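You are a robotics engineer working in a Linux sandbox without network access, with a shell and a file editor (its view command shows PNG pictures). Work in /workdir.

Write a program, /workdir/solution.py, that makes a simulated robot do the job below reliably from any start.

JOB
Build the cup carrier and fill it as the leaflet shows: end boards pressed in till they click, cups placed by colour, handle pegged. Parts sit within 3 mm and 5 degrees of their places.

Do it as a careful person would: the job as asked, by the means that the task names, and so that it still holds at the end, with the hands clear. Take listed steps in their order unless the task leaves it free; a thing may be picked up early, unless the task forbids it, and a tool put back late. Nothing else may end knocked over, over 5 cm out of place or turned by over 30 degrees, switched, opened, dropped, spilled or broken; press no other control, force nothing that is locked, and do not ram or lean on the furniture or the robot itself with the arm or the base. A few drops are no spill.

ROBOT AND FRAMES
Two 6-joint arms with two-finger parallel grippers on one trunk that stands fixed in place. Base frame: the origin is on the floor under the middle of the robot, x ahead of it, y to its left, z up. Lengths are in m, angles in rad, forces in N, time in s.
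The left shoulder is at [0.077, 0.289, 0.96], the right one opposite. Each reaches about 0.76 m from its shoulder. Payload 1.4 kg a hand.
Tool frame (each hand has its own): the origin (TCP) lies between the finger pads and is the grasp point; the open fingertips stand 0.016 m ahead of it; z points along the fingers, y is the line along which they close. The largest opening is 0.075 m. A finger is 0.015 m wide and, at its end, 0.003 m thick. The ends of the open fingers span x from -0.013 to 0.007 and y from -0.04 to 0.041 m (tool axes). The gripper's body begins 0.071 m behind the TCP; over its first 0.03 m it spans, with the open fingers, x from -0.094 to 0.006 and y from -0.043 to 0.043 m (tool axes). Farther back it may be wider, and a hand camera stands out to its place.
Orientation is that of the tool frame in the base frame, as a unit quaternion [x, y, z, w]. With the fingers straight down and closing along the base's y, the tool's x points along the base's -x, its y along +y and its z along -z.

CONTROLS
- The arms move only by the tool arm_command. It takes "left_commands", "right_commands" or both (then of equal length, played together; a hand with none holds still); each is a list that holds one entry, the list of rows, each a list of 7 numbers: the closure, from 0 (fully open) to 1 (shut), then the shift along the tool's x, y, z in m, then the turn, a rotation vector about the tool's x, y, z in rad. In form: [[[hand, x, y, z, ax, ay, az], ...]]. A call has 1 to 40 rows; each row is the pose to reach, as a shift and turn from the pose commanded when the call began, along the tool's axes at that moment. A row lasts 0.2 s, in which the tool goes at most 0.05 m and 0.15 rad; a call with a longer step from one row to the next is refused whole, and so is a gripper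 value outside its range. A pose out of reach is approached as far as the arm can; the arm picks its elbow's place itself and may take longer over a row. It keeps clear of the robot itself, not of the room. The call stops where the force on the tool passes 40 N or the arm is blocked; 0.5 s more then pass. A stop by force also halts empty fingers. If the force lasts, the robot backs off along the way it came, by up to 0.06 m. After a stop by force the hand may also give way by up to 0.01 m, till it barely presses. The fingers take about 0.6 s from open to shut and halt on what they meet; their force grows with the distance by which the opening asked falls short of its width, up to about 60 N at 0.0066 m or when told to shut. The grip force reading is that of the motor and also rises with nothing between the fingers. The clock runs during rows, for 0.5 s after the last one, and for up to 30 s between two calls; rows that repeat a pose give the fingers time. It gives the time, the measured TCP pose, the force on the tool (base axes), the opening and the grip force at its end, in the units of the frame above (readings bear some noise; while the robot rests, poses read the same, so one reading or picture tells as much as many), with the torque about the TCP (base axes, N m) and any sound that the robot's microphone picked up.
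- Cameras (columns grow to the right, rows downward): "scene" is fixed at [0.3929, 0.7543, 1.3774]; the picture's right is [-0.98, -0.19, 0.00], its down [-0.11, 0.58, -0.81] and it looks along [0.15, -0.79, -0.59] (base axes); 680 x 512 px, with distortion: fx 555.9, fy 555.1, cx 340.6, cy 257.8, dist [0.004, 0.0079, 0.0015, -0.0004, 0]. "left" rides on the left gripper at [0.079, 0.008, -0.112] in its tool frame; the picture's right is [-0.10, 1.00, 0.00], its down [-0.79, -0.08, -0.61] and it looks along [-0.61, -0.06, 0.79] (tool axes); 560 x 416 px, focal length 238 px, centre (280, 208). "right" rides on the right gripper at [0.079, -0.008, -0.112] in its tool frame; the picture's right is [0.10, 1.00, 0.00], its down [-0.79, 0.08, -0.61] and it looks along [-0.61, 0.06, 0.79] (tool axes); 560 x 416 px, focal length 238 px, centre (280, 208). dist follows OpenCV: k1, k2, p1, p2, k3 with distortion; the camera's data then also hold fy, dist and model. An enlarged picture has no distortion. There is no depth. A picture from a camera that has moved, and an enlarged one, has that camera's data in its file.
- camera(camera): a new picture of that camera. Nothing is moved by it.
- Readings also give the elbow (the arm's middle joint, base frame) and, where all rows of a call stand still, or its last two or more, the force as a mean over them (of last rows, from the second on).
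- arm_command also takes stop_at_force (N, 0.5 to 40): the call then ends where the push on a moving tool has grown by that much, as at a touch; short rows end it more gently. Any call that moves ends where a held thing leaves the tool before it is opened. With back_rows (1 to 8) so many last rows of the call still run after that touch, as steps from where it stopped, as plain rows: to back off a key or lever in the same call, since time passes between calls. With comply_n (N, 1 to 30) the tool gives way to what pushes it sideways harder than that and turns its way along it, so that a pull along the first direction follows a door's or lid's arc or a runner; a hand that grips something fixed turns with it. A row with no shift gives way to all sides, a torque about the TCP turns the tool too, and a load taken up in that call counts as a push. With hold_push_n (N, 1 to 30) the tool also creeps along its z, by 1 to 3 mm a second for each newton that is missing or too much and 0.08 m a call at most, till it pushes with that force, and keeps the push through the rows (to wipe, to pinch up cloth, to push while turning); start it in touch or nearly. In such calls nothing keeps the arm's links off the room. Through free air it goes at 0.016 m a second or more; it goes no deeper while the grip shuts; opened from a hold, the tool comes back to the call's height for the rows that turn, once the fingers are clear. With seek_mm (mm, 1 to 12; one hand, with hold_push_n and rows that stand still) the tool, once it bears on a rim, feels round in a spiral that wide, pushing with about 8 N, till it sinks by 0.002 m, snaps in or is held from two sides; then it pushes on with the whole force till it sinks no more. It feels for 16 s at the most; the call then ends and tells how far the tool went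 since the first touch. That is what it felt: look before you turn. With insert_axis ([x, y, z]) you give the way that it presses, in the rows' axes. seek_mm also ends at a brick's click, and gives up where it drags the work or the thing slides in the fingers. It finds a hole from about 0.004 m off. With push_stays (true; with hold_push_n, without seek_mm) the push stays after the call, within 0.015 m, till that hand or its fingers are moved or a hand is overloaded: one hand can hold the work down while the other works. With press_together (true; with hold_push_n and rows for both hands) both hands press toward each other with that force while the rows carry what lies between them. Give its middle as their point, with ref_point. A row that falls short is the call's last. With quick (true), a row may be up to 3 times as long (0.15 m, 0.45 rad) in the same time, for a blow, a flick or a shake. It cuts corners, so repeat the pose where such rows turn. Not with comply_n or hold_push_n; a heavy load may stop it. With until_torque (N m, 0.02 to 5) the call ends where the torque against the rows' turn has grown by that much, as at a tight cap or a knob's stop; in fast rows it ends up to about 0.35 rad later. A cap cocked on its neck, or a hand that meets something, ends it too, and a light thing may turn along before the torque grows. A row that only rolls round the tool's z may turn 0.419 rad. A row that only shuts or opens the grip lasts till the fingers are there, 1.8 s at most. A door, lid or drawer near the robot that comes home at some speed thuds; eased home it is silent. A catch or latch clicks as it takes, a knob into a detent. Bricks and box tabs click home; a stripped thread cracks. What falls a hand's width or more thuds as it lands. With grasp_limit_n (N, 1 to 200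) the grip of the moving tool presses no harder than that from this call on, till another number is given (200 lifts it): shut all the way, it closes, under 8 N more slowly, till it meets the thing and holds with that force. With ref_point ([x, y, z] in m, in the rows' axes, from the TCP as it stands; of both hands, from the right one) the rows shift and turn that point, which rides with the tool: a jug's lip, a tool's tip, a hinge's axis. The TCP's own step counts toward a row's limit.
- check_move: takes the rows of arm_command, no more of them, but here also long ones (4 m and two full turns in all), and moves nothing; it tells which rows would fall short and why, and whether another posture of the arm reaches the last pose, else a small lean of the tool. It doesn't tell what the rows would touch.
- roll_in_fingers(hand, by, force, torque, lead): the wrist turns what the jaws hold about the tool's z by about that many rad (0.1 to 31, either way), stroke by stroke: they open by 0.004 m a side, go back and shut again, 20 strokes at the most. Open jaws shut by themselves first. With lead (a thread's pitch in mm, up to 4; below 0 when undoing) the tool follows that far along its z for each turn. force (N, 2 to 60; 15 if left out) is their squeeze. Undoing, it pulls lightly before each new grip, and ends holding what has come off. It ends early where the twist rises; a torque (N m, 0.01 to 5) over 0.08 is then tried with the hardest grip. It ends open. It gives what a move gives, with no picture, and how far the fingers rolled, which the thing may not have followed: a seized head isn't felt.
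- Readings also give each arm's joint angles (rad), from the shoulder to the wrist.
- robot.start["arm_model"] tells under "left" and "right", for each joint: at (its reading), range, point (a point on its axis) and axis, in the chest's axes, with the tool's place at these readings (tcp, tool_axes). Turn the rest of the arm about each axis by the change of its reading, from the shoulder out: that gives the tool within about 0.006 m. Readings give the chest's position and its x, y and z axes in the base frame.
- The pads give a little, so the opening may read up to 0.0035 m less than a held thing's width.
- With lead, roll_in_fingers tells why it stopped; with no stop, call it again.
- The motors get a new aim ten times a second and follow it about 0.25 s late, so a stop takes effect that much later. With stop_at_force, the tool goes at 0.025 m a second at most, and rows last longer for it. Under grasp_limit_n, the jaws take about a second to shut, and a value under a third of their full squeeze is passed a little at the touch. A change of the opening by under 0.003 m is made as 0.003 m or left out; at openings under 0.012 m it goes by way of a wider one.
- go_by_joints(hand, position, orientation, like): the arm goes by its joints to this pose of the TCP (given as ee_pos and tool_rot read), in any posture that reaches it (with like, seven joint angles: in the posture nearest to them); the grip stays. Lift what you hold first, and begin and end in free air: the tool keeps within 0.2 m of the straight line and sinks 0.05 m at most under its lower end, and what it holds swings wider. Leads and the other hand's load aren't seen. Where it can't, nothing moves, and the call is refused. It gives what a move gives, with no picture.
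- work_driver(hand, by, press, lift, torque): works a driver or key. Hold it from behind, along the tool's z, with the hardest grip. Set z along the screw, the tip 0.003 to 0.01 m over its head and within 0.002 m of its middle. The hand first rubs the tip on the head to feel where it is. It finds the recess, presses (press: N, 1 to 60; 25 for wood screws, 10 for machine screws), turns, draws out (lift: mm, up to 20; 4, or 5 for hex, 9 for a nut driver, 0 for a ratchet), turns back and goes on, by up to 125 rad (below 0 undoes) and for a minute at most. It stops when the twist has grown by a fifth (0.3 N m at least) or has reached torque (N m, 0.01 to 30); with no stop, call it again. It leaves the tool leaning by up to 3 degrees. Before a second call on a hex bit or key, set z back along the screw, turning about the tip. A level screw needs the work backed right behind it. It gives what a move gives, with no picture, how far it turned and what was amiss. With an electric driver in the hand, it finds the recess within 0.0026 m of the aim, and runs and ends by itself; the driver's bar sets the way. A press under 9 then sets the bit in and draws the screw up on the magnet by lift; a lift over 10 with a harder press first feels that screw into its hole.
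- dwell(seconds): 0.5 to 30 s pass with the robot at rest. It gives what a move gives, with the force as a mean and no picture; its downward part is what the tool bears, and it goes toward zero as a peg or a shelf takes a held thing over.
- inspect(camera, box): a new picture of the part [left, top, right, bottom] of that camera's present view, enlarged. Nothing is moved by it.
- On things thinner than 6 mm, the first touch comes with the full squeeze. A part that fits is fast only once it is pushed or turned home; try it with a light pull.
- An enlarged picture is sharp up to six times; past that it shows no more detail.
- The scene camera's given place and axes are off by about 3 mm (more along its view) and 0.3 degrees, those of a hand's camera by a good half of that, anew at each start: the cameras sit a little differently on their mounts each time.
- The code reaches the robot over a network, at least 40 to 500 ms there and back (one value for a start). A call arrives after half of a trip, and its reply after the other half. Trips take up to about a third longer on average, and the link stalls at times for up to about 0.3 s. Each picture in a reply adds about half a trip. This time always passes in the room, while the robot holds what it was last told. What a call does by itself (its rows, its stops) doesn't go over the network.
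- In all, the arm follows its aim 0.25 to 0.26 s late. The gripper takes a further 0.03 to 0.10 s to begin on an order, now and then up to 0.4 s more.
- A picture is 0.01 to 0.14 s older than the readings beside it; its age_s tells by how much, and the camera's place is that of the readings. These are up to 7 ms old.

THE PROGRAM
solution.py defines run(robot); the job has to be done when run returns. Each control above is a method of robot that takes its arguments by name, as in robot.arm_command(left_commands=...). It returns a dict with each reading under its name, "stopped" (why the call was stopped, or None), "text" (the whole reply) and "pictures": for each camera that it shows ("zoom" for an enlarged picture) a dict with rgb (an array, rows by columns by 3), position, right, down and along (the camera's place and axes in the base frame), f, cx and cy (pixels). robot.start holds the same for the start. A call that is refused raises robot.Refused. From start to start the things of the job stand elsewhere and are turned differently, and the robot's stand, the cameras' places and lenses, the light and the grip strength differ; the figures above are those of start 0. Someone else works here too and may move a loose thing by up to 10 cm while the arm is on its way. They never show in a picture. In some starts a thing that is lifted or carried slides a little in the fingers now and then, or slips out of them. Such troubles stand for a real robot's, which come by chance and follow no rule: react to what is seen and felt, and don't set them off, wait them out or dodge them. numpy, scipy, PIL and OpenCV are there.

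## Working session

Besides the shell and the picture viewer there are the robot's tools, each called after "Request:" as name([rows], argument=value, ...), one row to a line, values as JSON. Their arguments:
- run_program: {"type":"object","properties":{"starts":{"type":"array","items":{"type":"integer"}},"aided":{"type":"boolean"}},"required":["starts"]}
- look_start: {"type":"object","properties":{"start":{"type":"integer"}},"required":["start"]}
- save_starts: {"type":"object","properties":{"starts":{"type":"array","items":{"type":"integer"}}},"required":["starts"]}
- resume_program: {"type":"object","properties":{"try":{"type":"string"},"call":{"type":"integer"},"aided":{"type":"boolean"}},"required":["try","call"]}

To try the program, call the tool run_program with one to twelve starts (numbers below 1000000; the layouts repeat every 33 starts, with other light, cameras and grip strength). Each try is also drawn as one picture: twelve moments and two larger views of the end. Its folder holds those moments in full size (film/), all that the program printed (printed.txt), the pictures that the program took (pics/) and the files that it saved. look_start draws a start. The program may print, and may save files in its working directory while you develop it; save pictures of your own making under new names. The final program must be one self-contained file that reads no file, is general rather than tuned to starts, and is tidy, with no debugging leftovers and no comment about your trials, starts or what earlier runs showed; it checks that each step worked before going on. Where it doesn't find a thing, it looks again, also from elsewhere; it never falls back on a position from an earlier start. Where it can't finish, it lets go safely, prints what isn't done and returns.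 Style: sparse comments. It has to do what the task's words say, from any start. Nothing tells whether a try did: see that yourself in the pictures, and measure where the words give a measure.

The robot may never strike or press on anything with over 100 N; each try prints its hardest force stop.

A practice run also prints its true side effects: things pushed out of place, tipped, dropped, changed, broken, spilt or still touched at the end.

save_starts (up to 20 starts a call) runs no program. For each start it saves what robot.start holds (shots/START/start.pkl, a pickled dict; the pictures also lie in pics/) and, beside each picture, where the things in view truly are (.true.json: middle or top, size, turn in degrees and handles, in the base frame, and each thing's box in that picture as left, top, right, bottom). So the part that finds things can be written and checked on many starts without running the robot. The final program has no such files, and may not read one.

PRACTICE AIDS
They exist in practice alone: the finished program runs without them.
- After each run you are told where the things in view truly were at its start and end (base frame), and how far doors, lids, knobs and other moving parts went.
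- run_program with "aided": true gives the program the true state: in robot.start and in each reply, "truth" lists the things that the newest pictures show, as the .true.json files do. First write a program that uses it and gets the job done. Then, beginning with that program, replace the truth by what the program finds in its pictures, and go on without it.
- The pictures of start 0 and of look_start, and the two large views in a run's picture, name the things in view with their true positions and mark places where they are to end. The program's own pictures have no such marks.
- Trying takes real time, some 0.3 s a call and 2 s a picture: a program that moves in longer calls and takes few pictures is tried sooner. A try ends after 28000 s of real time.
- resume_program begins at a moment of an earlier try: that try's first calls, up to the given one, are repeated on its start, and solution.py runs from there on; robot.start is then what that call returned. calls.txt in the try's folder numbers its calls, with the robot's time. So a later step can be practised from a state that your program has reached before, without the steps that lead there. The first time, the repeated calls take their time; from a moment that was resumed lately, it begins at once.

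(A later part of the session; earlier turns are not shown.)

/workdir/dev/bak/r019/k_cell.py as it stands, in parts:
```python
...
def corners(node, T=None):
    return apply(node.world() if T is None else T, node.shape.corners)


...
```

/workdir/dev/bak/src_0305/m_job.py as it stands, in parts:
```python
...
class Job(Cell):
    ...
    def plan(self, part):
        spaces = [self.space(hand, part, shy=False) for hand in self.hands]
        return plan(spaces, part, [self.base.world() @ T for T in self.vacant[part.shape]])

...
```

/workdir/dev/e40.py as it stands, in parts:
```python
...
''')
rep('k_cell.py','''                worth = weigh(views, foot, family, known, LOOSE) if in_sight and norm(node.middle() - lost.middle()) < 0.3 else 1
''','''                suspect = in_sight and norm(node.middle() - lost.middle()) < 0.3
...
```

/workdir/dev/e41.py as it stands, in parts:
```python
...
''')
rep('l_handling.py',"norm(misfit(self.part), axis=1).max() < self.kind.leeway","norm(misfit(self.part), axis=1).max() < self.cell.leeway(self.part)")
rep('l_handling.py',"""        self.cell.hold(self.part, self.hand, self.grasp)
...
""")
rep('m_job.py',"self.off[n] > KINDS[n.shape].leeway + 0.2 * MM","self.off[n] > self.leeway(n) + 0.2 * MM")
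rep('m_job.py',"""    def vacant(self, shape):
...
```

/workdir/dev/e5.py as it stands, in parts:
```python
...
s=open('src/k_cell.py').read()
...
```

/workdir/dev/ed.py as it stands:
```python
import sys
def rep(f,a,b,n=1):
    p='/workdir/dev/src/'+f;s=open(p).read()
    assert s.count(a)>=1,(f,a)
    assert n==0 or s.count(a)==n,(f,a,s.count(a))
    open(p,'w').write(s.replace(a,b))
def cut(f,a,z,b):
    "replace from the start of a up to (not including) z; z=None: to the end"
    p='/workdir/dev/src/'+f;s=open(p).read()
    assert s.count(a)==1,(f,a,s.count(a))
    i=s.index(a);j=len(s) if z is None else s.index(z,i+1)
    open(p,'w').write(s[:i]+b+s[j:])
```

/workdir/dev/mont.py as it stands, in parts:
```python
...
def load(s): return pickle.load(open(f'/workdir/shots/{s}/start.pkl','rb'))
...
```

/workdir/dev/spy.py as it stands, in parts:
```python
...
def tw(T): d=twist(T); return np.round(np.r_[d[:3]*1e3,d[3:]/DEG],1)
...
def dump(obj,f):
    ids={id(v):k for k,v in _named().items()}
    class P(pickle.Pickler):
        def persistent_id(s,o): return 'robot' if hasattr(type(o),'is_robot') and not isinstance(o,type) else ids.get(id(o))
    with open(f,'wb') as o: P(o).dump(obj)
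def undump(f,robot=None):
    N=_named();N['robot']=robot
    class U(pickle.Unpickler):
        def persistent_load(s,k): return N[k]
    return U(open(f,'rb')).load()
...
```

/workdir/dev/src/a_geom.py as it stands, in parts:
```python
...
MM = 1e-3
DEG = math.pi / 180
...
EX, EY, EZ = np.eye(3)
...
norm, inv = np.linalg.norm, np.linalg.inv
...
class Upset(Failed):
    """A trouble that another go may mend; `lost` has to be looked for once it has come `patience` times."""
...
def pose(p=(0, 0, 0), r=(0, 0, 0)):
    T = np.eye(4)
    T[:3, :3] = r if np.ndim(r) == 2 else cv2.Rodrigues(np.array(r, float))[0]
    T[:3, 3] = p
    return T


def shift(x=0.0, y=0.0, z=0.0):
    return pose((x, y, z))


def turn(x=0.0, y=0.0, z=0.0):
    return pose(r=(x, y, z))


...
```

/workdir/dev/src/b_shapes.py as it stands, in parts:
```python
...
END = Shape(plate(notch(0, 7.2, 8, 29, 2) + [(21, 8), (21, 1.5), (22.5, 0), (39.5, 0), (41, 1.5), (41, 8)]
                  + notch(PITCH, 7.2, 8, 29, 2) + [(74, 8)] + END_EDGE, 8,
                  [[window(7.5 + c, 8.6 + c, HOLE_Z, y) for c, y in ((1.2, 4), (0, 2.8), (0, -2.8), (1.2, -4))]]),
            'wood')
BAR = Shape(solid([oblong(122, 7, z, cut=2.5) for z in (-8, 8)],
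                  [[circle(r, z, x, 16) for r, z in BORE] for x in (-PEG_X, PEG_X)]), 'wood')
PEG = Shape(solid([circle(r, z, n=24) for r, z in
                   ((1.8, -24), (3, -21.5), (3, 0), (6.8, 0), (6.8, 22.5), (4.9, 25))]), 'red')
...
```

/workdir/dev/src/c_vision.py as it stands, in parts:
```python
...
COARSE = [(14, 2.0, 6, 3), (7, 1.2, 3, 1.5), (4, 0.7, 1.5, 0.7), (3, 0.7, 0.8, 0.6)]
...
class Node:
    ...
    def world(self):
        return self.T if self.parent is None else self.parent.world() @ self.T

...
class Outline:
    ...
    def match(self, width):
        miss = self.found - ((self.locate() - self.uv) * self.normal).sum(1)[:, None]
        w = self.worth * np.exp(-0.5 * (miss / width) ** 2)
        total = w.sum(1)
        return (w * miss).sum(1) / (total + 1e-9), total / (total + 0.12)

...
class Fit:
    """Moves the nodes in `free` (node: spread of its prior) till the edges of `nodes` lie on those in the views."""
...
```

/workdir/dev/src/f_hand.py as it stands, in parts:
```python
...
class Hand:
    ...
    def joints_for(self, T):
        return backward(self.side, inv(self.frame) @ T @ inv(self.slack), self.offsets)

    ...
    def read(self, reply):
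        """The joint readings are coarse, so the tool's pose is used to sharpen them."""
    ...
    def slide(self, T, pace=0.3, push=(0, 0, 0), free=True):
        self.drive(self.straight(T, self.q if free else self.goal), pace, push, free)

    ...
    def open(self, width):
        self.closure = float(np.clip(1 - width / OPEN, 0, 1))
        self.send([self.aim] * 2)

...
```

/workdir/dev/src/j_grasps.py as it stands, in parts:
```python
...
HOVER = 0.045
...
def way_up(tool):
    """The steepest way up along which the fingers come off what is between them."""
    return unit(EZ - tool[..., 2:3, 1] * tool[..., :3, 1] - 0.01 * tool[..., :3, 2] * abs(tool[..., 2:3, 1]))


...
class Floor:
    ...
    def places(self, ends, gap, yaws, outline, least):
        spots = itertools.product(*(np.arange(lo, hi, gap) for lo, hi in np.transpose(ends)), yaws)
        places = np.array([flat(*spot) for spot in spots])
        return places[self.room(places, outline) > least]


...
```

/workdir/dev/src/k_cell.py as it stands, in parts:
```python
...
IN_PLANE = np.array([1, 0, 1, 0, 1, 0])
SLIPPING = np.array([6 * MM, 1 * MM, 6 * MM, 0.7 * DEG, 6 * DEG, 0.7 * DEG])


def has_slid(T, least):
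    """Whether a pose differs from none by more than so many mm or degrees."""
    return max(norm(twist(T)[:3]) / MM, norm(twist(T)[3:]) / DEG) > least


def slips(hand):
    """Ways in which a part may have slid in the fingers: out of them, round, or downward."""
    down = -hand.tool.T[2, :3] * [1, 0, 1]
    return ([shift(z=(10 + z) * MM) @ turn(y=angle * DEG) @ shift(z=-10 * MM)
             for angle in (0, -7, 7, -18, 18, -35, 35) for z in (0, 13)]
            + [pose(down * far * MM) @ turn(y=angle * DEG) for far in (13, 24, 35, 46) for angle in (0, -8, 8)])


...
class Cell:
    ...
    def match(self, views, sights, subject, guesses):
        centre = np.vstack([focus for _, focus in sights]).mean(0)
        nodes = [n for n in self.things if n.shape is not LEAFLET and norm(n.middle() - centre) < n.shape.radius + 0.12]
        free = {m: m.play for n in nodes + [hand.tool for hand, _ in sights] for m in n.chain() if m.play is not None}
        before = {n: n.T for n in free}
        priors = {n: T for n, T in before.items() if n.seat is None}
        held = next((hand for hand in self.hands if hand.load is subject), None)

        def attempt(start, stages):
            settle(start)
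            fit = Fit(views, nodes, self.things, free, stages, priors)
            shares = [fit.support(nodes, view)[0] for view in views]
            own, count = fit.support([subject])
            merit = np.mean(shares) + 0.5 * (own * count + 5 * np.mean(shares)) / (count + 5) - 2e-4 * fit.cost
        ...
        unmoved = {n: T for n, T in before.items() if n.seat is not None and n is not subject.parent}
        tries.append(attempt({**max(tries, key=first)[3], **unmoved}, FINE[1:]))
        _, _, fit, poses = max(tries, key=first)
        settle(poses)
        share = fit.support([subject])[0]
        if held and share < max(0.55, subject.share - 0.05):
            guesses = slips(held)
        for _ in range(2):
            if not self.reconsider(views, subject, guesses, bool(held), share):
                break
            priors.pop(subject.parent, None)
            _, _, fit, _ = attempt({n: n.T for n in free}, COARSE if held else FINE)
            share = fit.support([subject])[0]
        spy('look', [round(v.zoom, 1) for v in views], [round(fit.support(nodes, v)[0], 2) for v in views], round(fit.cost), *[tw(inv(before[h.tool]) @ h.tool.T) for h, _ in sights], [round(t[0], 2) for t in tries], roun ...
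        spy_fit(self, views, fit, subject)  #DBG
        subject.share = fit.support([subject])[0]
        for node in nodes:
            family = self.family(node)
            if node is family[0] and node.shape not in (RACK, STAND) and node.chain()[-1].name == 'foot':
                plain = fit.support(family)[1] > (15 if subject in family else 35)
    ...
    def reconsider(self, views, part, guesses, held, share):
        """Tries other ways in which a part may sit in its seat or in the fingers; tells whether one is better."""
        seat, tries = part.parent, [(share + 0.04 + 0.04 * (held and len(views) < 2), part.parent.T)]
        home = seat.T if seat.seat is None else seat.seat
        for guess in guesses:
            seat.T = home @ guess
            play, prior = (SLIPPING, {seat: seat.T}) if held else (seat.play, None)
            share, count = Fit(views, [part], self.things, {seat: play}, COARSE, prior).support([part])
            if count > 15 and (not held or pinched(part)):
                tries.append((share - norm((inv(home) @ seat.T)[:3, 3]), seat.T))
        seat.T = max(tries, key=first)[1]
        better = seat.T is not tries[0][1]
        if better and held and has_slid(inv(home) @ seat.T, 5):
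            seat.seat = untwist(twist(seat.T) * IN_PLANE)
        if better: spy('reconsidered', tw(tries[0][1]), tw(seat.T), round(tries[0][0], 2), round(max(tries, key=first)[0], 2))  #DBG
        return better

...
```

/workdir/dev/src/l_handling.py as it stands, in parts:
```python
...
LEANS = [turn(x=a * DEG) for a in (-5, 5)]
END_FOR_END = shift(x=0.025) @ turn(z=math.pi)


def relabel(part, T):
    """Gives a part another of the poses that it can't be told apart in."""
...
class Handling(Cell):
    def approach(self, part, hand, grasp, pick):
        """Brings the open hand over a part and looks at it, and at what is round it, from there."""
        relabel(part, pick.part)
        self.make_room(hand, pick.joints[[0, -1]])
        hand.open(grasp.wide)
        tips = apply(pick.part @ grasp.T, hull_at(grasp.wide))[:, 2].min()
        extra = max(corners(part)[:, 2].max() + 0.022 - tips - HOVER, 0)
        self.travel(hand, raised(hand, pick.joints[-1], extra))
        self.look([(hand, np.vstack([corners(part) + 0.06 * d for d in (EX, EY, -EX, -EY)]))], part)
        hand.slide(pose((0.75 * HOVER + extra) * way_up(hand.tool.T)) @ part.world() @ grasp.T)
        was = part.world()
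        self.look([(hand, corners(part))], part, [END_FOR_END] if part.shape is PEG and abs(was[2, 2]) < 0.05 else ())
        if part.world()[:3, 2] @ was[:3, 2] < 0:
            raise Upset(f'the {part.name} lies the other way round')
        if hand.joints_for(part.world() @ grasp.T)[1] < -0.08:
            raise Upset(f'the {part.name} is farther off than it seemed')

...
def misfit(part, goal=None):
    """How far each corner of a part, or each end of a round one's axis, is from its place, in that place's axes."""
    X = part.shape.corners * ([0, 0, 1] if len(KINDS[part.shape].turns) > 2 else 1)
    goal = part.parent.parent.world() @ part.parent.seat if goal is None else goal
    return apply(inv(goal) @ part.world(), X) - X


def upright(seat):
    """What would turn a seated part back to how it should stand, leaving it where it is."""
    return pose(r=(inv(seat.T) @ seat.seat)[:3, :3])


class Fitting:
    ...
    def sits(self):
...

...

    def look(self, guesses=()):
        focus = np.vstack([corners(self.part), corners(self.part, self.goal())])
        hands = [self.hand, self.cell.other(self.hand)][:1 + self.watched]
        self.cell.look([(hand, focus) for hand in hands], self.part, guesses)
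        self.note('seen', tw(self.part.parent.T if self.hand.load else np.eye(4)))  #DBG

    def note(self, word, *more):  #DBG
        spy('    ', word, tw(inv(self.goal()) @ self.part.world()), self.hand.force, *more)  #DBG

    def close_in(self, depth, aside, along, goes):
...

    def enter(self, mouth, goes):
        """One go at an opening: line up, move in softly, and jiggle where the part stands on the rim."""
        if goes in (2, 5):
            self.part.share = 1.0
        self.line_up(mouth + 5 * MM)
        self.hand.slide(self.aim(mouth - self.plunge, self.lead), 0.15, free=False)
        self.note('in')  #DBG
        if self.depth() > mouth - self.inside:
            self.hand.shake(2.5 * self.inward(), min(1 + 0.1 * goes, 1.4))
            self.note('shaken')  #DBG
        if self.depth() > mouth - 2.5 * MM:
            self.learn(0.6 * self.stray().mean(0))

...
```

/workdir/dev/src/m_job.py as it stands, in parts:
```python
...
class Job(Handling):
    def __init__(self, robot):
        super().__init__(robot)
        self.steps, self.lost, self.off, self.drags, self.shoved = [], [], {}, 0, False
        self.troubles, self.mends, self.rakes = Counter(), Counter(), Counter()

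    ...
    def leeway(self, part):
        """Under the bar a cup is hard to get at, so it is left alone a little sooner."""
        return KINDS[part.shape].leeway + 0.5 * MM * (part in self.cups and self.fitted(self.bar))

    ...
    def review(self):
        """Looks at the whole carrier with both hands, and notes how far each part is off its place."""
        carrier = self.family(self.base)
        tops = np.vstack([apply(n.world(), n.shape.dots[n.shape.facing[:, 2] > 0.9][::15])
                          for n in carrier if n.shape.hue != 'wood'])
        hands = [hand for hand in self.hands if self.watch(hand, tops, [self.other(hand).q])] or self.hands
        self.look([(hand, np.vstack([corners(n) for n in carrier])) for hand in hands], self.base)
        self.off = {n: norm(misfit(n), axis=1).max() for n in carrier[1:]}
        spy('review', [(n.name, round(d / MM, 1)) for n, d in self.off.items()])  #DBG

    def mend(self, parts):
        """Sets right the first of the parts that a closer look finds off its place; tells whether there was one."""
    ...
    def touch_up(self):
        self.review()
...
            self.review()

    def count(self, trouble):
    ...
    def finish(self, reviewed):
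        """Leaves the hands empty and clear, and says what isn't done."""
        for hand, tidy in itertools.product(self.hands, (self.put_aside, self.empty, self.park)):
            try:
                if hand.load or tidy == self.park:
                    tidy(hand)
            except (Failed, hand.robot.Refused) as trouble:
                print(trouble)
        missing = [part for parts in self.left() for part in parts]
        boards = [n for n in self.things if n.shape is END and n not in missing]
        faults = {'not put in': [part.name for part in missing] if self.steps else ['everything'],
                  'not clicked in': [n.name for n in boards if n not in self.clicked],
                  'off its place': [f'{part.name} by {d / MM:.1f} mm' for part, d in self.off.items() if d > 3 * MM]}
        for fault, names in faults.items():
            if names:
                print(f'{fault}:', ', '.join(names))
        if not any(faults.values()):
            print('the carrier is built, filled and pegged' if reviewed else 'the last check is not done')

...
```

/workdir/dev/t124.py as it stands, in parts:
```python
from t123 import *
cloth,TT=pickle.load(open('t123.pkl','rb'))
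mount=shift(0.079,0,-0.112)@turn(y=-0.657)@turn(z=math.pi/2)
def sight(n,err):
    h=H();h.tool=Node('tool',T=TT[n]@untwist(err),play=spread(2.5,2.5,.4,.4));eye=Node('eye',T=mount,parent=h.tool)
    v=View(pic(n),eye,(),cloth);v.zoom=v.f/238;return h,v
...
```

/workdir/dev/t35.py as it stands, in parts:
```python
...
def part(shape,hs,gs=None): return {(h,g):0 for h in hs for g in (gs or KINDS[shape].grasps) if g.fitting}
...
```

```bash
cd /workdir/dev; cat > t125.py <<'EOF'
from dbg import *
def spy(*a): pass
ALONG=np.array([6*MM,.5*MM,.5*MM,0,.2*DEG,.2*DEG])
def scan(views,bar,hiders):
    rest,tries=bar.T,[]
    for x in np.arange(-9,10)*0.011:
        bar.T=rest@shift(x=x)
        lines=Fit(views,[bar],hiders,{bar:ALONG},COARSE).lines
        across=[o.weight*(abs(o.tangent[:,0])<0.8) for o in lines]
        tries.append((sum(w@o.hold for w,o in zip(across,lines)),sum(map(np.sum,across)),(inv(rest)@bar.T)[0,3]))
    bar.T=rest
    return np.array(tries)
out={}
for r in sorted(glob.glob('../runs/04[35]_*'))[int(sys.argv[1])::2]:
    L=open(r+'/log.txt').read().splitlines()
    a=[int(l.split()[0]) for l in L if 'PLAN handle bar' in l];b=[int(l.split()[0]) for l in L if 'PLAN peg' in l]
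    for f in sorted(glob.glob(r+'/look*.pkl')):
        n=int(f[-8:-4])
        if not a[0]-30<=n<=b[0]: continue
        job,views,sights,subject,guesses=undump(f)
        if subject.shape is not BAR: continue
        try: job.match(views,sights,subject,guesses)
        except Upset: continue
        t=time.time();S=scan(views,subject,job.things);out[f]=S;s=S[:,0]/(S[:,1]+4);far=abs(S[:,2])>.006
        state='held' if any(h.load is subject for h in job.hands) else subject.parent.name
        print(f[8:],state,len(views),'own %.2f n%.0f'%(s[9],S[9,1]),'other %.2f n%.0f at %.0f'%(s[far].max(),S[far][s[far].argmax(),1],S[far][s[far].argmax(),2]*1e3),'%.1fs'%(time.time()-t),flush=True)
pickle.dump(out,open(f't125_{sys.argv[1]}.pkl','wb'))
EOF
export OMP_NUM_THREADS=1; (timeout 570 python t125.py 0 > t125_0.txt 2>&1 &  timeout 570 python t125.py 1 > t125_1.txt 2>&1; wait); wc -l t125_*.txt; head -60 t125_0.txt
```

```text
  158 t125_0.txt
  176 t125_1.txt
  334 total
  . look [1.5] [np.float64(0.88)] 1 [-1.  -0.3  1.4  0.1 -0.1 -0. ] [np.float64(1.32), np.float64(1.32), np.float64(1.32)] 0.88 [np.float64(0.88)]
043_start122/look0652.pkl foot 1 own 0.61 n10 other 0.27 n10 at 12 0.2s
  . look [1.9] [np.float64(0.89)] 0 [-0.1  0.3 -0.4 -0.  -0.   0. ] [np.float64(1.33), np.float64(1.33), np.float64(1.33)] 0.89 [np.float64(0.89)]
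043_start122/look0654.pkl foot 1 own 0.66 n14 other 0.39 n14 at 6 0.2s
  . look [1.8, 1.7] [np.float64(0.87), np.float64(0.84)] 7 [-0.1  1.5 -1.  -0.2  0.   0. ] [ 3.   1.1  0.3 -0.1  0.4  0.1] [np.float64(1.23), np.float64(1.29), np.float64(1.28)] 0.87 [np.float64(0.87), np.float64(0.87)]
043_start122/look0663.pkl held 2 own 0.71 n26 other 0.40 n19 at 18 0.3s
  . look [1.8, 1.7] [np.float64(0.88), np.float64(0.84)] 3 [-0.1  0.8  0.4 -0.2  0.   0. ] [ 0.1 -0.4 -0.  -0.   0.1  0.1] [np.float64(1.29), np.float64(1.29), np.float64(1.29)] 0.87 [np.float64(0.88), np.float64(0.87)]
043_start122/look0666.pkl held 2 own 0.71 n24 other 0.45 n16 at 7 0.3s
  . look [1.8, 1.7] [np.float64(0.88), np.float64(0.84)] 3 [-0.3  0.2  0.7 -0.2  0.  -0. ] [-0.1 -0.3 -0.   0.  -0.   0. ] [np.float64(1.29), np.float64(1.29), np.float64(1.29)] 0.87 [np.float64(0.88), np.float64(0.86)]
043_start122/look0671.pkl held 2 own 0.71 n27 other 0.36 n15 at -12 0.3s
  . look [1.8, 1.8] [np.float64(0.88), np.float64(0.83)] 4 [-0.2  0.4  0.7 -0.3 -0.  -0. ] [-0.1 -0.3 -0.  -0.   0.   0. ] [np.float64(1.28), np.float64(1.28), np.float64(1.27)] 0.86 [np.float64(0.88), np.float64(0.85)]
043_start122/look0674.pkl held 2 own 0.66 n30 other 0.41 n27 at -12 0.3s
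  . look [1.8, 1.8] [np.float64(0.87), np.float64(0.82)] 4 [ 0.2  0.2  0.3 -0.3 -0.   0. ] [-0.4 -0.5  0.  -0.1 -0.  -0. ] [np.float64(1.28), np.float64(1.28), np.float64(1.27)] 0.86 [np.float64(0.87), np.float64(0.85)]
043_start122/look0679.pkl held 2 own 0.66 n30 other 0.39 n29 at -12 0.3s
  . look [1.8, 1.8] [np.float64(0.82), np.float64(0.82)] 20 [-0.8 -2.7 -1.5  0.8 -0.1  0. ] [-1.7  1.2 -0.5  0.4 -0.2 -0.3] [np.float64(1.16), np.float64(1.24), np.float64(1.24)] 0.86 [np.float64(0.87), np.float64(0.86)]
043_start122/look0683.pkl held 2 own 0.75 n32 other 0.38 n23 at 74 0.3s
  . look [1.8, 1.9] [np.float64(0.81), np.float64(0.81)] 13 [-0.2 -0.1  0.3  0.1 -0.   0.1] [ 0.2  0.3  0.3 -0.  -0.1 -0.1] [np.float64(1.23), np.float64(1.24), np.float64(1.23)] 0.86 [np.float64(0.86), np.float64(0.86)]
043_start122/look0687.pkl held 2 own 0.71 n27 other 0.43 n26 at -18 0.3s
  . look [1.8, 2.0] [np.float64(0.8), np.float64(0.81)] 16 [-0.1  0.3  0.1  0.2 -0.2  0.1] [ 0.3  0.1  0.1 -0.  -0.   0. ] [np.float64(1.23), np.float64(1.23), np.float64(1.23)] 0.85 [np.float64(0.87), np.float64(0.85)]
043_start122/look0690.pkl held 2 own 0.65 n28 other 0.54 n16 at -35 0.3s
  . look [2.7, 2.0] [np.float64(0.83), np.float64(0.82)] 13 [ 1.  -0.7 -0.4 -0.1  0.  -0.2] [-0.1 -0.1  0.5  0.1  0.   0. ] [np.float64(1.25), np.float64(1.25), np.float64(1.25)] 0.87 [np.float64(0.86), np.float64(0.87)]
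043_start122/look0695.pkl seat 2 own 0.78 n43 other 0.56 n17 at -37 0.3s
  . look [1.7] [np.float64(0.87)] 0 [ 0.4  0.6 -0.1 -0.1 -0.   0. ] [np.float64(1.3), np.float64(1.3), np.float64(1.3)] 0.87 [np.float64(0.87)]
043_start124/look0710.pkl foot 1 own 0.77 n30 other 0.39 n27 at 16 0.2s
  . look [3.1] [np.float64(0.88)] 1 [-0.1 -0.3 -0.7 -0.3 -0.1  0.3] [np.float64(1.32), np.float64(1.32), np.float64(1.32)] 0.88 [np.float64(0.88)]
043_start124/look0712.pkl foot 1 own 0.83 n60 other 0.45 n52 at 22 0.2s
  . look [3.4, 1.5] [np.float64(0.84), np.float64(0.83)] 11 [ 0.5 -0.1 -1.4  0.3  0.1 -0.2] [-2.8 -0.4 -2.6  0.2 -0.5  0. ] [np.float64(1.25), np.float64(1.26), np.float64(1.26)] 0.85 [np.float64(0.83), np.float64(0.87)]
043_start124/look0722.pkl held 2 own 0.78 n74 other 0.43 n53 at 20 0.3s
  . look [3.4, 1.5] [np.float64(0.84), np.float64(0.83)] 4 [-0.1 -0.3 -0.1  0.   0.   0. ] [ 0.3  0.1 -0.3  0.1 -0.1  0. ] [np.float64(1.25), np.float64(1.25), np.float64(1.25)] 0.84 [np.float64(0.81), np.float64(0.86)]
043_start124/look0725.pkl held 2 own 0.76 n75 other 0.46 n53 at 17 0.3s
  . look [3.5, 1.5] [np.float64(0.83), np.float64(0.83)] 7 [ 0.5 -0.1  0.3 -0.1 -0.1  0. ] [ 0.   0.2 -0.2  0.2 -0.1 -0. ] [np.float64(1.24), np.float64(1.24), np.float64(1.24)] 0.83 [np.float64(0.81), np.float64(0.85)]
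043_start124/look0730.pkl held 2 own 0.76 n79 other 0.42 n77 at -16 0.3s
  . look [3.5, 1.5] [np.float64(0.84), np.float64(0.83)] 7 [-1.   0.2 -0.2  0.   0.2  0. ] [ 0.4 -0.4  0.1  0.  -0.1 -0. ] [np.float64(1.25), np.float64(1.25), np.float64(1.25)] 0.84 [np.float64(0.83), np.float64(0.85)]
043_start124/look0733.pkl held 2 own 0.76 n71 other 0.54 n73 at -18 0.3s
  . look [3.5, 1.5] [np.float64(0.84), np.float64(0.82)] 8 [ 0.1 -0.   0.1 -0.1 -0.   0.1] [ 0.1 -0.1 -0.2  0.  -0.1 -0. ] [np.float64(1.24), np.float64(1.24), np.float64(1.24)] 0.83 [np.float64(0.82), np.float64(0.84)]
043_start124/look0736.pkl held 2 own 0.76 n73 other 0.54 n22 at -51 0.3s
  . look [3.8, 2.0] [np.float64(0.8), np.float64(0.81)] 15 [1.  0.3 2.  0.2 0.2 0.2] [ 0.1 -0.8  0.1 -0.2 -0.  -0.2] [np.float64(1.21), np.float64(1.21), np.float64(1.22)] 0.83 [np.float64(0.82), np.float64(0.84)]
043_start124/look0740.pkl held 2 own 0.79 n90 other 0.48 n89 at -14 0.3s
  . look [3.8, 2.0] [np.float64(0.81), np.float64(0.8)] 11 [0.3 0.  0.4 0.  0.  0. ] [-0.  -0.  -0.  -0.1  0.   0. ] [np.float64(1.21), np.float64(1.21), np.float64(1.22)] 0.83 [np.float64(0.81), np.float64(0.84)]
043_start124/look0743.pkl held 2 own 0.79 n88 other 0.54 n89 at -13 0.3s
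  . look [3.8, 2.0] [np.float64(0.8), np.float64(0.81)] 9 [ 0.2  0.1 -0.   0.   0.   0.1] [-0.1  0.1  0.  -0.1  0.1 -0. ] [np.float64(1.22), np.float64(1.21), np.float64(1.22)] 0.83 [np.float64(0.81), np.float64(0.85)]
043_start124/look0748.pkl held 2 own 0.79 n85 other 0.54 n84 at -16 0.3s
  . look [4.0, 2.0] [np.float64(0.82), np.float64(0.81)] 10 [-1.4  0.6 -0.4 -0.  -0.2 -0.1] [-0.3 -0.6  0.  -0.  -0.   0.1] [np.float64(1.24), np.float64(1.24), np.float64(1.24)] 0.86 [np.float64(0.86), np.float64(0.85)]
043_start124/look0753.pkl seat 2 own 0.82 n76 other 0.53 n86 at -15 0.4s
  . look [1.8] [np.float64(0.82)] 3 [-2.8  1.3  0.4 -0.1  0.1 -0. ] [np.float64(1.05), np.float64(1.24), np.float64(1.23)] 0.82 [np.float64(0.82)]
043_start126/look0640.pkl foot 1 own 0.71 n36 other 0.45 n34 at 16 0.2s
  . look [3.4] [np.float64(0.86)] 1 [ 1.   0.2  1.3 -0.2  0.1  0.1] [np.float64(1.3), np.float64(1.3), np.float64(1.29)] 0.86 [np.float64(0.86)]
043_start126/look0642.pkl foot 1 own 0.81 n73 other 0.50 n66 at 15 0.2s
  . look [4.0, 1.5] [np.float64(0.81), np.float64(0.84)] 10 [ 1.  -0.1  2.   0.3 -0.  -0.1] [ 1.1  1.1 -0.3  0.2 -0.1 -0.2] [np.float64(1.25), np.float64(1.25), np.float64(1.25)] 0.86 [np.float64(0.84), np.float64(0.87)]
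043_start126/look0650.pkl held 2 own 0.80 n95 other 0.58 n103 at -13 0.3s
  . look [4.0, 1.5] [np.float64(0.83), np.float64(0.84)] 11 [-1.3 -0.2 -1.1  0.1  0.4  0. ] [ 0.1  0.2 -0.   0.2  0.1 -0.2] [np.float64(1.26), np.float64(1.26), np.float64(1.26)] 0.85 [np.float64(0.84), np.float64(0.87)]
043_start126/look0653.pkl held 2 own 0.80 n97 other 0.59 n73 at 13 0.3s
  . look [3.9, 1.5] [np.float64(0.81), np.float64(0.84)] 16 [ 3.8 -0.8 -0.9  0.1 -0.1  0. ] [ 1.6 -0.3  0.1  0.  -0.1  0.1] [np.float64(1.01), np.float64(1.24), np.float64(1.25)] 0.85 [np.float64(0.83), np.float64(0.87)]
043_start126/look0659.pkl held 2 own 0.79 n90 other 0.56 n69 at 12 0.3s
  . look [3.7, 1.5] [np.float64(0.82), np.float64(0.84)] 10 [-1.2  0.5 -0.2  0.  -0.2 -0.1] [ 0.4 -0.4  0.1  0.  -0.1  0.1] [np.float64(1.24), np.float64(1.25), np.float64(1.25)] 0.85 [np.float64(0.83), np.float64(0.87)]
043_start126/look0662.pkl held 2 own 0.78 n89 other 0.55 n64 at 11 0.3s
  . look [3.7, 1.5] [np.float64(0.83), np.float64(0.84)] 8 [ 0.6  0.2  0.5 -0.1  0.1  0.1] [ 0.1  0.   0.2  0.  -0.  -0. ] [np.float64(1.26), np.float64(1.26), np.float64(1.26)] 0.86 [np.float64(0.84), np.float64(0.87)]
043_start126/look0667.pkl held 2 own 0.79 n84 other 0.57 n90 at -12 0.3s
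  . look [3.7, 1.5] [np.float64(0.84), np.float64(0.84)] 12 [-0.9 -0.5 -1.  -0.2  0.2  0.2] [-0.2  0.2 -0.6  0.1  0.2 -0.1] [np.float64(1.26), np.float64(1.26), np.float64(1.26)] 0.85 [np.float64(0.85), np.float64(0.85)]
043_start126/look0670.pkl held 2 own 0.79 n80 other 0.56 n87 at -14 0.3s
```

```bash
cd /workdir/dev; cat > t126.py <<'EOF'
import pickle,numpy as np
out={**pickle.load(open('t125_0.pkl','rb')),**pickle.load(open('t125_1.pkl','rb'))}
for pad in(4,8):
  fp=[];own=[];gain=[]
  for f,S in out.items():
    s=S[:,0]/(S[:,1]+pad);far=abs(S[:,2])>.004
    fp.append((s[far].max()-s[9],f[8:],round(s[9],2),round(S[9,1])));own.append(s[9])
    gain+=list(s[9]-s[far&(abs(S[:,2])<.1)])
  print(pad,'own',np.percentile(own,[0,2,10,50]).round(2),'worst fp',[(round(float(a),2),*b) for a,*b in sorted(fp)[::-1][:7]]);print('  gain',np.percentile(gain,[1,5,10,25,50]).round(2))
EOF
python t126.py
```

```text
4 own [0.41 0.5  0.66 0.78] worst fp [(0.01, '043_start125/look0667.pkl', np.float64(0.44), 4), (-0.04, '043_start127/look0932.pkl', np.float64(0.48), 23), (-0.08, '043_start125/look0656.pkl', np.float64(0.41), 3), (-0.09, '043_start130/look0625.pkl', np.float64(0.68), 15), (-0.09, '043_start132/look0707.pkl', np.float64(0.78), 74), (-0.11, '043_start126/look0685.pkl', np.float64(0.75), 91), (-0.11, '043_start122/look0690.pkl', np.float64(0.65), 28)]
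  gain [0.15 0.22 0.26 0.35 0.44]
8 own [0.27 0.38 0.56 0.74] worst fp [(0.04, '043_start125/look0667.pkl', np.float64(0.29), 4), (-0.04, '043_start130/look0625.pkl', np.float64(0.56), 15), (-0.05, '043_start127/look0932.pkl', np.float64(0.42), 23), (-0.05, '043_start125/look0656.pkl', np.float64(0.27), 3), (-0.08, '043_start132/look0707.pkl', np.float64(0.74), 74), (-0.11, '043_start132/look0702.pkl', np.float64(0.74), 78), (-0.11, '043_start130/look0613.pkl', np.float64(0.38), 6)]
  gain [0.13 0.2  0.24 0.32 0.42]
```

```bash
cd /workdir/dev; cat > e42.py <<'EOF'
from ed import *
rep('k_cell.py','''def slips(hand):
''','''def unseated(poses):
    """Those of the poses that no seat draws back: where there is none, or where the part is far from it."""
    return {n: T for n, T in poses.items() if n.seat is None or has_slid(inv(n.seat) @ T, 6)}


def find_ends(views, bar, hiders):
    """The bar's long edges fit anywhere along it, so it is slid to where the others do; tells whether it was."""
    rest, tries = bar.T, []
    for x in sorted(np.arange(-9, 10) * 0.011, key=abs):
        bar.T = rest @ shift(x=x)
        lines = Fit(views, [bar], hiders, {bar: ALONG}).lines
        across = [o.weight * (abs(o.tangent[:, 0]) < 0.8) for o in lines]
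        share = sum(w @ o.hold for w, o in zip(across, lines)) / (sum(map(np.sum, across)) + 4)
        tries.append((share, bar.T) if tries else (max(share + 0.15, 0.55), rest))
    bar.T, best = rest, max(tries, key=first)[1]
    bar.parent.T = bar.parent.T @ best @ inv(rest)
    if best is not rest: spy('ends', tw(inv(rest) @ best), round(tries[0][0], 2), round(max(tries, key=first)[0], 2))  #DBG
    return best is not rest


def slips(hand):
''')
rep('k_cell.py','''SLIPPING = np.array([6 * MM, 1 * MM, 6 * MM, 0.7 * DEG, 6 * DEG, 0.7 * DEG])
''','''SLIPPING = np.array([6 * MM, 1 * MM, 6 * MM, 0.7 * DEG, 6 * DEG, 0.7 * DEG])
ALONG = np.array([6 * MM, 0.5 * MM, 0.5 * MM, 0, 0.2 * DEG, 0.2 * DEG])
''')
rep('k_cell.py',"priors = {n: T for n, T in before.items() if n.seat is None}","priors = unseated(before)")
rep('k_cell.py','''            if not self.reconsider(views, subject, guesses, bool(held), share):
                break
            priors.pop(subject.parent, None)
''','''            if not (self.reconsider(views, subject, guesses, bool(held), share)
                    or subject.shape is BAR and find_ends(views, subject, self.things)):
                break
            priors.pop(subject.parent, None)
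            priors.update(unseated({subject.parent: subject.parent.T}))
''')
rep('k_cell.py',"else (seat.play, None)","else (seat.play, unseated({seat: seat.T}))")
cut('l_handling.py',"        self.look([(hand, np.vstack([corners(part) + 0.06","        if hand.joints_for(part.world() @ grasp.T)[1]",
'''        self.look_before(part, hand, np.vstack([corners(part) + 0.06 * d for d in (EX, EY, -EX, -EY)]))
        hand.slide(pose((0.75 * HOVER + extra) * way_up(hand.tool.T)) @ part.world() @ grasp.T)
        lying_peg = part.shape is PEG and abs(part.world()[2, 2]) < 0.05
        self.look_before(part, hand, corners(part), [END_FOR_END] * int(lying_peg))
''')
rep('l_handling.py','''    def approach(self, part, hand, grasp, pick):
''','''    def look_before(self, part, hand, focus, guesses=()):
        """A look before a grasp; a part that turns out to lie otherwise needs a new plan."""
        was = part.world()
        self.look([(hand, focus)], part, guesses)
        if part.world()[:3, 2] @ was[:3, 2] < 0 or norm((part.world() - was)[:3, 3]) > 0.02:
            raise Upset(f'the {part.name} lies otherwise than it seemed')

    def approach(self, part, hand, grasp, pick):
''')
rep('l_handling.py','''END_FOR_END = shift(x=0.025) @ turn(z=math.pi)
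''','''END_FOR_END = shift(x=0.025) @ turn(z=math.pi)
PART_WAY_IN = ([shift(z=z * MM) for z in (0, 7, 14, 20)]
               + [turn(0.22 * math.cos(a), 0.22 * math.sin(a)) @ shift(z=0.018) for a in np.arange(8) * math.pi / 4])
''')
rep('l_handling.py','''    def enter(self, mouth, goes):
        super().enter(mouth, goes)
        self.look()

    def next_mouth(self):
''','''    def look(self, guesses=()):
        super().look(guesses if self.hand.load else PART_WAY_IN)

    def enter(self, mouth, goes):
        super().enter(mouth, goes)
        self.look()

    def next_mouth(self):
''')
EOF
python e42.py; grep -n "^def turn" -A3 src/a_geom.py; sed -i 's/peg,())/peg,PART_WAY_IN)/; s/^from t123 import \*/from t123 import *\nimport dbg;dbg.spy=lambda *a:0/' t124.py; OMP_NUM_THREADS=1 timeout 560 python t124.py
```

```text
72:def turn(x=0.0, y=0.0, z=0.0):
73-    return pose(r=(x, y, z))
74-
75-
(1082, 1083) 0.0175 0 -> [-0.  -0.2 17.7 -1.2 -0.6 -0. ]
(1082, 1083) 0.0175 1 -> [ 0.1 -0.  17.8 -1.2 -0.7  0. ]
(1082, 1083) 0.0175 1.5 -> [ 0.  -0.1 17.5 -1.  -0.7  0. ]
(1082, 1083) 0.0175 2 -> [-0.1 -0.3 17.6 -1.5 -0.4 -0. ]
(1082, 1083) 0 1 -> [ 0.1 -0.  17.7 -1.4 -0.8  0. ]
(1089, 1090) 0.0175 0 -> [ 0.3  0.3 18.2 -1.2  0.1 -0. ]
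(1089, 1090) 0.0175 1 -> [ 0.4  0.3 18.1 -1.1  0.2 -0. ]
(1089, 1090) 0.0175 1.5 -> [ 0.2  0.3 18.3 -1.2  0.1 -0. ]
(1089, 1090) 0.0175 2 -> [ 0.5  0.3 17.9 -1.1  0.3 -0. ]
(1089, 1090) 0 1 -> [ 0.2  0.4 18.4 -1.6  0.   0. ]
(1092, 1093) 0.0175 0 -> [ -4.4   1.   18.2  -2.5 -12.   -0.3]
(1092, 1093) 0.0175 1 -> [ -4.4   1.   18.2  -2.5 -12.   -0.3]
(1092, 1093) 0.0175 1.5 -> [ -4.3   1.   18.3  -2.5 -12.   -0.3]
(1092, 1093) 0.0175 2 -> [ -4.5   0.9  18.3  -2.4 -12.2  -0.3]
(1092, 1093) 0 1 -> [ -4.4   1.   18.2  -2.5 -12.   -0.3]
(1101, 1102) 0.0175 0 -> [ -6.1   1.5  17.   -4.  -17.5  -0.5]
(1101, 1102) 0.0175 1 -> [ -5.9   1.6  16.8  -4.3 -17.3  -0.5]
(1101, 1102) 0.0175 1.5 -> [ -5.3   0.5  16.4  -0.6 -15.8  -0.1]
(1101, 1102) 0.0175 2 -> [ -6.    1.8  16.8  -4.9 -17.4  -0.5]
(1101, 1102) 0 1 -> [ -6.    1.5  17.   -4.1 -17.4  -0.5]
```

```bash
cd /workdir/dev; grep -n "self.off\|norm(misfit" src/*.py; cat > e43.py <<'EOF'
from ed import *
rep('l_handling.py','''def upright(seat):
''','''def off_by(part):
    return norm(misfit(part), axis=1).max()


def upright(seat):
''')
rep('l_handling.py',"norm(misfit(self.part), axis=1).max()","off_by(self.part)",2)
rep('m_job.py',"self.steps, self.lost, self.off, self.drags, self.shoved = [], [], {}, 0, False","self.steps, self.lost, self.drags, self.shoved = [], [], 0, False")
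rep('m_job.py','''        self.off = {n: norm(misfit(n), axis=1).max() for n in carrier[1:]}
        spy('review', [(n.name, round(d / MM, 1)) for n, d in self.off.items()])  #DBG
''','''        spy('review', [(n.name, round(off_by(n) / MM, 1)) for n in carrier[1:]])  #DBG
        return [n for n in carrier[1:] if off_by(n) > self.leeway(n) + 0.2 * MM]
''')
rep('m_job.py',"and notes how far each part is off its place.","and tells which parts seem off their places.")
rep('m_job.py','''        self.review()
        while self.mend([n for n in self.off if self.off[n] > self.leeway(n) + 0.2 * MM]):
            self.review()
''','''        while self.mend(self.review()):
            pass
''')
rep('m_job.py','''        boards = [n for n in self.things if n.shape is END and n not in missing]
''','''        put_in = [part for parts in self.steps for part in parts if part not in missing]
''')
rep('m_job.py',"[n.name for n in boards if n not in self.clicked]","[n.name for n in put_in if n.shape is END and n not in self.clicked]")
rep('m_job.py',"[f'{part.name} by {d / MM:.1f} mm' for part, d in self.off.items() if d > 3 * MM]","[f'{n.name} by {off_by(n) / MM:.1f} mm' for n in put_in if off_by(n) > 3 * MM]")
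EOF
python e43.py; cat > t127.py <<'EOF'
from dbg import *
import dbg
dbg.spy=lambda *a:0
rng=np.random.default_rng(0)
def go(f,err=0,g=None):
    job,views,sights,subject,guesses=undump(f)
    if err: subject.parent.T=subject.parent.T@subject.T@shift(x=err)@inv(subject.T)
    if err and subject.parent.seat is not None: subject.parent.seat=subject.parent.T
    try: job.match(views,sights,subject,g or guesses)
    except Upset as u: return None
    held=[h for h in job.hands if h.load is subject]
    return inv(held[0].tool.T)@subject.world() if held else subject.world() if subject.shape is BAR else inv(subject.parent.seat)@subject.parent.T
for r in sorted(glob.glob('../runs/04[35]_*'))[int(sys.argv[1])::2]:
    L=open(r+'/log.txt').read().splitlines()
    a=[int(l.split()[0]) for l in L if 'PLAN handle bar' in l];res=[];pegs=[];nh=0
    for f in sorted(glob.glob(r+'/look*.pkl')):
        if int(f[-8:-4])<a[0]-30: continue
        job,views,sights,subject,guesses=undump(f);held=any(h.load is subject for h in job.hands)
        if subject.shape is BAR and (subject.parent.name=='foot' or held and (nh:=nh+1)<2):
            e=rng.uniform(.015,.09)*rng.choice([-1,1]);A,B=go(f),go(f,e)
            res.append(f"{'h' if held else 'f'}{e*1e3:.0f}>"+('upset' if A is None or B is None else f'{tw(inv(A)@B)[0]:.0f}'))
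        if subject.shape is PEG and not held and subject.parent.parent is job.bar:
            A,B=go(f),go(f,g=PART_WAY_IN);pegs.append(f'{tw(A)[2]}/{tw(B)[2]}')
    print(r[8:],*res,'|',*pegs,flush=True)
EOF
export OMP_NUM_THREADS=1; (timeout 570 python t127.py 0 > t127_0.txt 2>&1 &  timeout 570 python t127.py 1 > t127_1.txt 2>&1; wait); cat t127_?.txt
```

```text
src/f_hand.py:30:        self.frame, self.offsets, self.slack = np.eye(4), np.zeros(6), np.eye(4)
src/f_hand.py:44:        self.frame, self.offsets = shoulder @ untwist(errors[:6]) @ inv(shoulder), errors[6:12]
src/f_hand.py:48:        return self.frame @ forward(self.side, q + self.offsets) @ self.slack
src/f_hand.py:51:        return backward(self.side, inv(self.frame) @ T @ inv(self.slack), self.offsets)
src/f_hand.py:54:        return [self.frame @ F for F in links(self.side, q + self.offsets)[1:4]]
src/l_handling.py:248:        return self.clicked() and norm(misfit(self.part), axis=1).max() < self.cell.leeway(self.part)
src/l_handling.py:338:        spy('SITS', self.part.name, norm(misfit(self.part), axis=1).max())  #DBG
src/l_handling.py:425:        return self.offset * (depth > self.kind.mouths[0] - 3 * MM)
src/l_handling.py:436:            self.offset = np.array([0, side * np.sign(self.lead[1]), rise]) * MM
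src/m_job.py:48:        self.steps, self.lost, self.off, self.drags, self.shoved = [], [], {}, 0, False
src/m_job.py:280:        self.off = {n: norm(misfit(n), axis=1).max() for n in carrier[1:]}
src/m_job.py:281:        spy('review', [(n.name, round(d / MM, 1)) for n, d in self.off.items()])  #DBG
src/m_job.py:294:        while self.mend([n for n in self.off if self.off[n] > self.leeway(n) + 0.2 * MM]):
src/m_job.py:571:                  'off its place': [f'{part.name} by {d / MM:.1f} mm' for part, d in self.off.items() if d > 3 * MM]}
043_start122 f63>2 f-18>0 h-16>-12 | 17.9/17.9 18.2/18.2 -0.1/-0.1 18.1/18.1 18.5/18.5 -0.2/-0.2
043_start124 f83>2 f60>4 h56>0 | 18.2/18.2 18.3/18.3 -0.2/-0.2 17.8/17.8 18.3/18.3 0.1/0.1
043_start126 f-85>-4 f15>7 h79>0 | -0.3/-0.3 17.2/17.2 17.1/17.1 0.1/0.1
043_start128 f-70>-4 f-28>-2 h56>0 | -0.3/-0.3 17.7/17.7 17.9/17.9 -0.1/-0.1
043_start131 f-37>-1 f-17>-14 h-24>-44 | -0.5/-0.5 17.9/17.9 18.4/18.4 0.6/0.6
043_start133 f64>3 f61>3 h-90>-0 | 18.8/18.8 17.5/17.5 -0.3/-0.3 18.3/18.3 18.7/18.7 6.8/6.8 -0.3/-0.3 0.2/0.2
045_start137 f-89>-0 f64>1 h67>-0 | 18.7/18.7 18.9/18.9 0.7/0.7 16.8/16.8 17.1/17.1 0.1/0.1
043_start123 f63>-0 f-18>-0 h-16>0 | -0.2/-0.2 18.3/18.3 18.1/18.1 -0.2/-0.2
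043_start125 f83>1 f60>56 f56>54 h-85>-85 f15>14 f79>1 f-70>0 | 18.2/18.2 17.8/17.8 -0.3/-0.3 16.4/16.4 16.8/16.8 -0.4/-0.4
043_start127 f-28>-29 f56>0 h-37>0 | 18.3/18.3 18.7/18.7 0.0/0.0 19.1/19.1 18.9/18.9 0.3/0.3
043_start130 f-17>-14 f-24>-1 h64>-0 | 17.8/17.8 17.7/17.7 -0.2/-0.2 18.3/18.3 18.7/18.7 -0.1/-0.1
043_start132 f61>-0 f-90>-0 h-89>0 | 13.3/13.3 13.3/13.3 -0.2/-0.2 18.1/18.1 18.3/18.3 -0.1/-0.1
043_start134 f64>2 f67>6 h-25>0 | 18.3/18.3 18.1/18.1 0.3/0.3 0.4/0.4 18.4/18.4 18.2/18.2 -11.4/-0.1 -18.6/-0.1
045_start144 f69>-0 f38>0 h51>0 | 1.2/1.2 17.1/17.1 18.1/18.1 -0.1/-0.1
```

```bash
cd /workdir/dev; grep -n "PLAN peg" ../runs/043_start134/log.txt; grep -v "reply\|travel\|watch" ../runs/043_start134/log.txt | tail -42 | cut -c1-200
```

```text
552:700 1255s PLAN peg right False 9.0 [ 11.5   0.   19.5  -0.  -90.   -0. ] 0.009817744936856528 0.022299999999999764 [-0.3733  0.704   1.8513  0.6039  1.5968 -1.7076]
562:719 1295s PLAN peg right True 4.9 [-10.    0.   24.7   0.  122.    0. ] 0.020599146450995476 0.008482061300103177 [ 0.6973  0.3997  2.0483 -0.3038  1.5496 -0.0205]
677:858 1491s PLAN peg right False 13.6 [-11.    0.   15.5   0.   75.    0. ] 0.02064160001442994 0.020641600465981402 [ 0.6134  0.6112  2.015   0.2618  1.5862 -0.0246]
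688:879 1537s PLAN peg left True 9.2 [-11.5   0.   18.5   0.   90.    0. ] 0.022299999981199137 0.004046209194469371 [-0.0603  0.847   1.9105 -1.3017  0.4546  0.0284]
926 1640s look [3.0, 4.0] [0.81, 0.86] 6 [ 0.7 -1.   1.2 -0.2 -0.   0.4] [-1.2  0.5  0.3  0.   0.2 -0.1] [1.2, 1.2, 1.2] 0.73 [0.68, 0.83]
926 1640s      seen [-0.9 -0.  18.  -0.9 -1.4 -0.1] [ 1.1 -0.7  2.5] [-0.7  0.2 -2.   0.2 -1.3 -0.2]
928 1645s      step [-0.5 -0.  15.5  0.5 -0.5 -0.2] [ 0.3 -1.2  4. ] 4 [0. 0. 0.]
929 1646s      step [-0.3 -0.6 16.   0.2 -0.7 -0.2] [ 0.4 -1.1  6.6] 4 [0.2938 0.0884 0.    ]
930 1647s      step [-0.4 -0.5 15.6  0.3 -0.7 -0.2] [ 0.3 -1.4  5.1] 6 [0.5485 0.3733 0.    ]
931 1648s      step [-0.8 -0.3 12.2  0.3 -0.9 -0.2] [-2.   0.7  8.5] 8 [0.8288 0.6277 0.    ]
933 1648s look [3.2, 4.0] [0.8, 0.85] 9 [-3.9  0.1 -2.9  0.3 -0.  -0. ] [ 0.7 -0.1  0.3 -0.1 -0.1 -0. ] [1.01, 1.19, 1.2] 0.74 [0.69, 0.85]
933 1648s      seen [-0.5 -0.4 17.7  0.3 -1.7 -0.2] [-2.   0.7  8.5] [-0.4  0.2 -2.2  0.1 -1.9 -0.1]
934 1650s      step [-0.3 -0.2 17.7  0.4 -1.2 -0.2] [-3.1  0.   7.9] 8 [1.3087 0.7899 0.    ]
935 1651s      step [-0.2 -0.5 14.8  0.4 -1.3 -0.3] [-3.6  1.2  8.1] 10 [1.6457 0.9345 0.    ]
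936 1652s      step [ 0.8 -1.  14.8  0.3 -1.5 -0.4] [ 0.1 -2.7 12.7] 10 [1.9593 1.1891 0.    ]
937 1653s      step [ 0.4 -0.5 13.9  0.  -1.5 -0.4] [ 1.6 -2.4 11.7] 12 [1.888  1.6615 0.    ]
939 1653s look [3.1, 4.0] [0.8, 0.85] 4 [-0.6 -0.  -0.5  0.1  0.   0.1] [-0.  -0.1  0.2 -0.1 -0.1 -0. ] [1.17, 1.17, 1.17] 0.69 [0.64, 0.81]
939 1653s      seen [ 0.4 -0.4 14.6  0.2  0.1 -0.4] [ 1.6 -2.4 11.7] [-0.9  0.3 -2.3  0.  -0.3 -0.1]
940 1656s      step [ 0.9  0.8  9.9  0.4 -0.9 -0.1] [ 0.3 -1.7 11.6] 14 [1.9884 1.8771 0.    ]
941 1657s      step [ 2.   0.7  1.8  0.5 -1.1 -0.1] [-0.8 -1.9 12.7] 14 [2.2355 1.6282 0.    ]
942 1658s      step [ 2.2  0.9 -1.7  0.6 -1.2 -0. ] [-2.4 -1.7 14.8] 14 [2.0988 1.4475 0.    ]
946 1662s reconsidered [ 0.6  0.1 -0.5  0.  -4.  -0. ] [ 2.4  0.2  6.5  0.1 20.9 -0.1] 0.59 0.69
946 1662s look [3.4, 4.0] [0.84, 0.85] 11 [ 5.3 -0.5  2.2  0.2  0.3  0.1] [-0.1 -0.5  0.5 -0.2 -0.1 -0.1] [0.97, 1.12, 1.13, 1.11] 0.68 [0.67, 0.71]
946 1662s      seen [-5.  -0.3 -9.6 -0.  20.5 -0. ] [-1.5  0.2  1.3] [ 2.4  0.1  6.4  0.1 21.5 -0.1]
947 1665s      centred [ -2.6  -0.3 -10.9   0.1  20.6  -0.1] [-4.5  0.8 -0.4] -0.004838563956708526
948 1666s      centred [ -2.1  -0.3 -10.7   0.4  20.6  -0.2] [-2.2  0.4 -0.5] -0.0024133161879920503
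949 1667s      centred [ -1.9  -0.5 -10.7   0.4  20.6  -0.2] [-1.8 -0.2  1. ] -0.001913868482787965
954 1672s look [3.1, 4.0] [0.8, 0.83] 14 [-2.3  0.8  0.8 -0.  -0.1 -0. ] [-0.1  0.3 -0.1  0.1  0.2  0.1] [1.01, 1.15, 1.07] 0.67 [0.64, 0.71]
954 1672s      seen [ 0.3 -0.  -7.6  0.1  0.3 -0. ] [-3.2  1.1 -2.2] [0. 0. 0. 0. 0. 0.]
954 1672s SITS peg 0.007587610547636555
956 1676s at [ 0.9 -0.1  0.9 -0.1 -0.2  0.2]
957 1678s shut 0.0127 [ 0.6 -0.2  1.3 -0.1 -0.3  0.2]
959 1678s look [3.4, 4.0] [0.82, 0.85] 15 [ 0.3 -0.4  0.5  0.1  0.4  0. ] [ 0.   0.1  0.2 -0.1 -0.  -0. ] [1.05, 1.07, 1.13, 1.13] 0.54 [0.53, 0.64]
959 1678s      seen [-0.2 -0.2 -0.2 -0.   2.6  0.1] [ 0.8 -0.9  3.6] [-7.3  0.2 -6.2 -0.   2.4  0. ]
964 1685s reconsidered [-7.5  0.2 -6.2 -0.   2.6  0. ] [ 1.2  0.1 10.2  0.  10.2 -0.1] 0.57 0.57
964 1685s look [3.7, 4.0] [0.83, 0.84] 6 [ 1.9 -0.4  0.6  0.1  0.4  0.1] [-0.   0.1  0.4 -0.  -0.1 -0.1] [1.11, 1.11, 1.11, 1.11] 0.62 [0.82, 0.22]
964 1685s      seen [  2.   -0.3 -18.6   0.1  10.1   0.1] [ 3.1 -2.7  0.8] [ 1.5  0.1  9.6  0.  10.4 -0. ]
965 1688s      centred [ -2.   -0.1 -19.4  -0.2  10.2   0.2] [ 3.7 -0.8  0.1] 0.0050219820180734814
966 1689s      centred [ -2.5   0.3 -19.7  -0.1  10.4   0.3] [ 0.1  1.1 -2.3] 0.001087878286030028
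971 1694s look [2.9, 4.0] [0.81, 0.83] 28 [-1.7 -0.5 -1.5  0.1 -0.5 -0. ] [-0.7  0.1  1.  -0.1  0.2  0.2] [1.13, 1.07, 1.12] 0.61 [0.55, 0.72]
971 1694s      seen [  0.1  -0.  -13.3   0.   -0.    0. ] [-0.8  0.2 -0.6] [0. 0. 0. 0. 0. 0.]
971 1694s SITS peg 0.013340207426263424
971 1694s checkpoint
975 1701s look [1.6, 1.5] [0.81, 0.8] 33 [ 1.5  2.   0.9 -0.5  0.1 -0.3] [ 1.5  1.  -2.4  0.3  0.1  0.1] [1.16, 1.22, 1.21] 0.85 [0.86, 0.8]
975 1701s review [('long slat', 0.7), ('long slat', 0.3), ('long slat', 0.5), ('cross slat', 0.1), ('cross slat', 0.2), ('end board', 0.6), ('end board', 0.6), ('green cup', 0.7), ('green cup', 1.6), 
977 1714s end 2417 260
```

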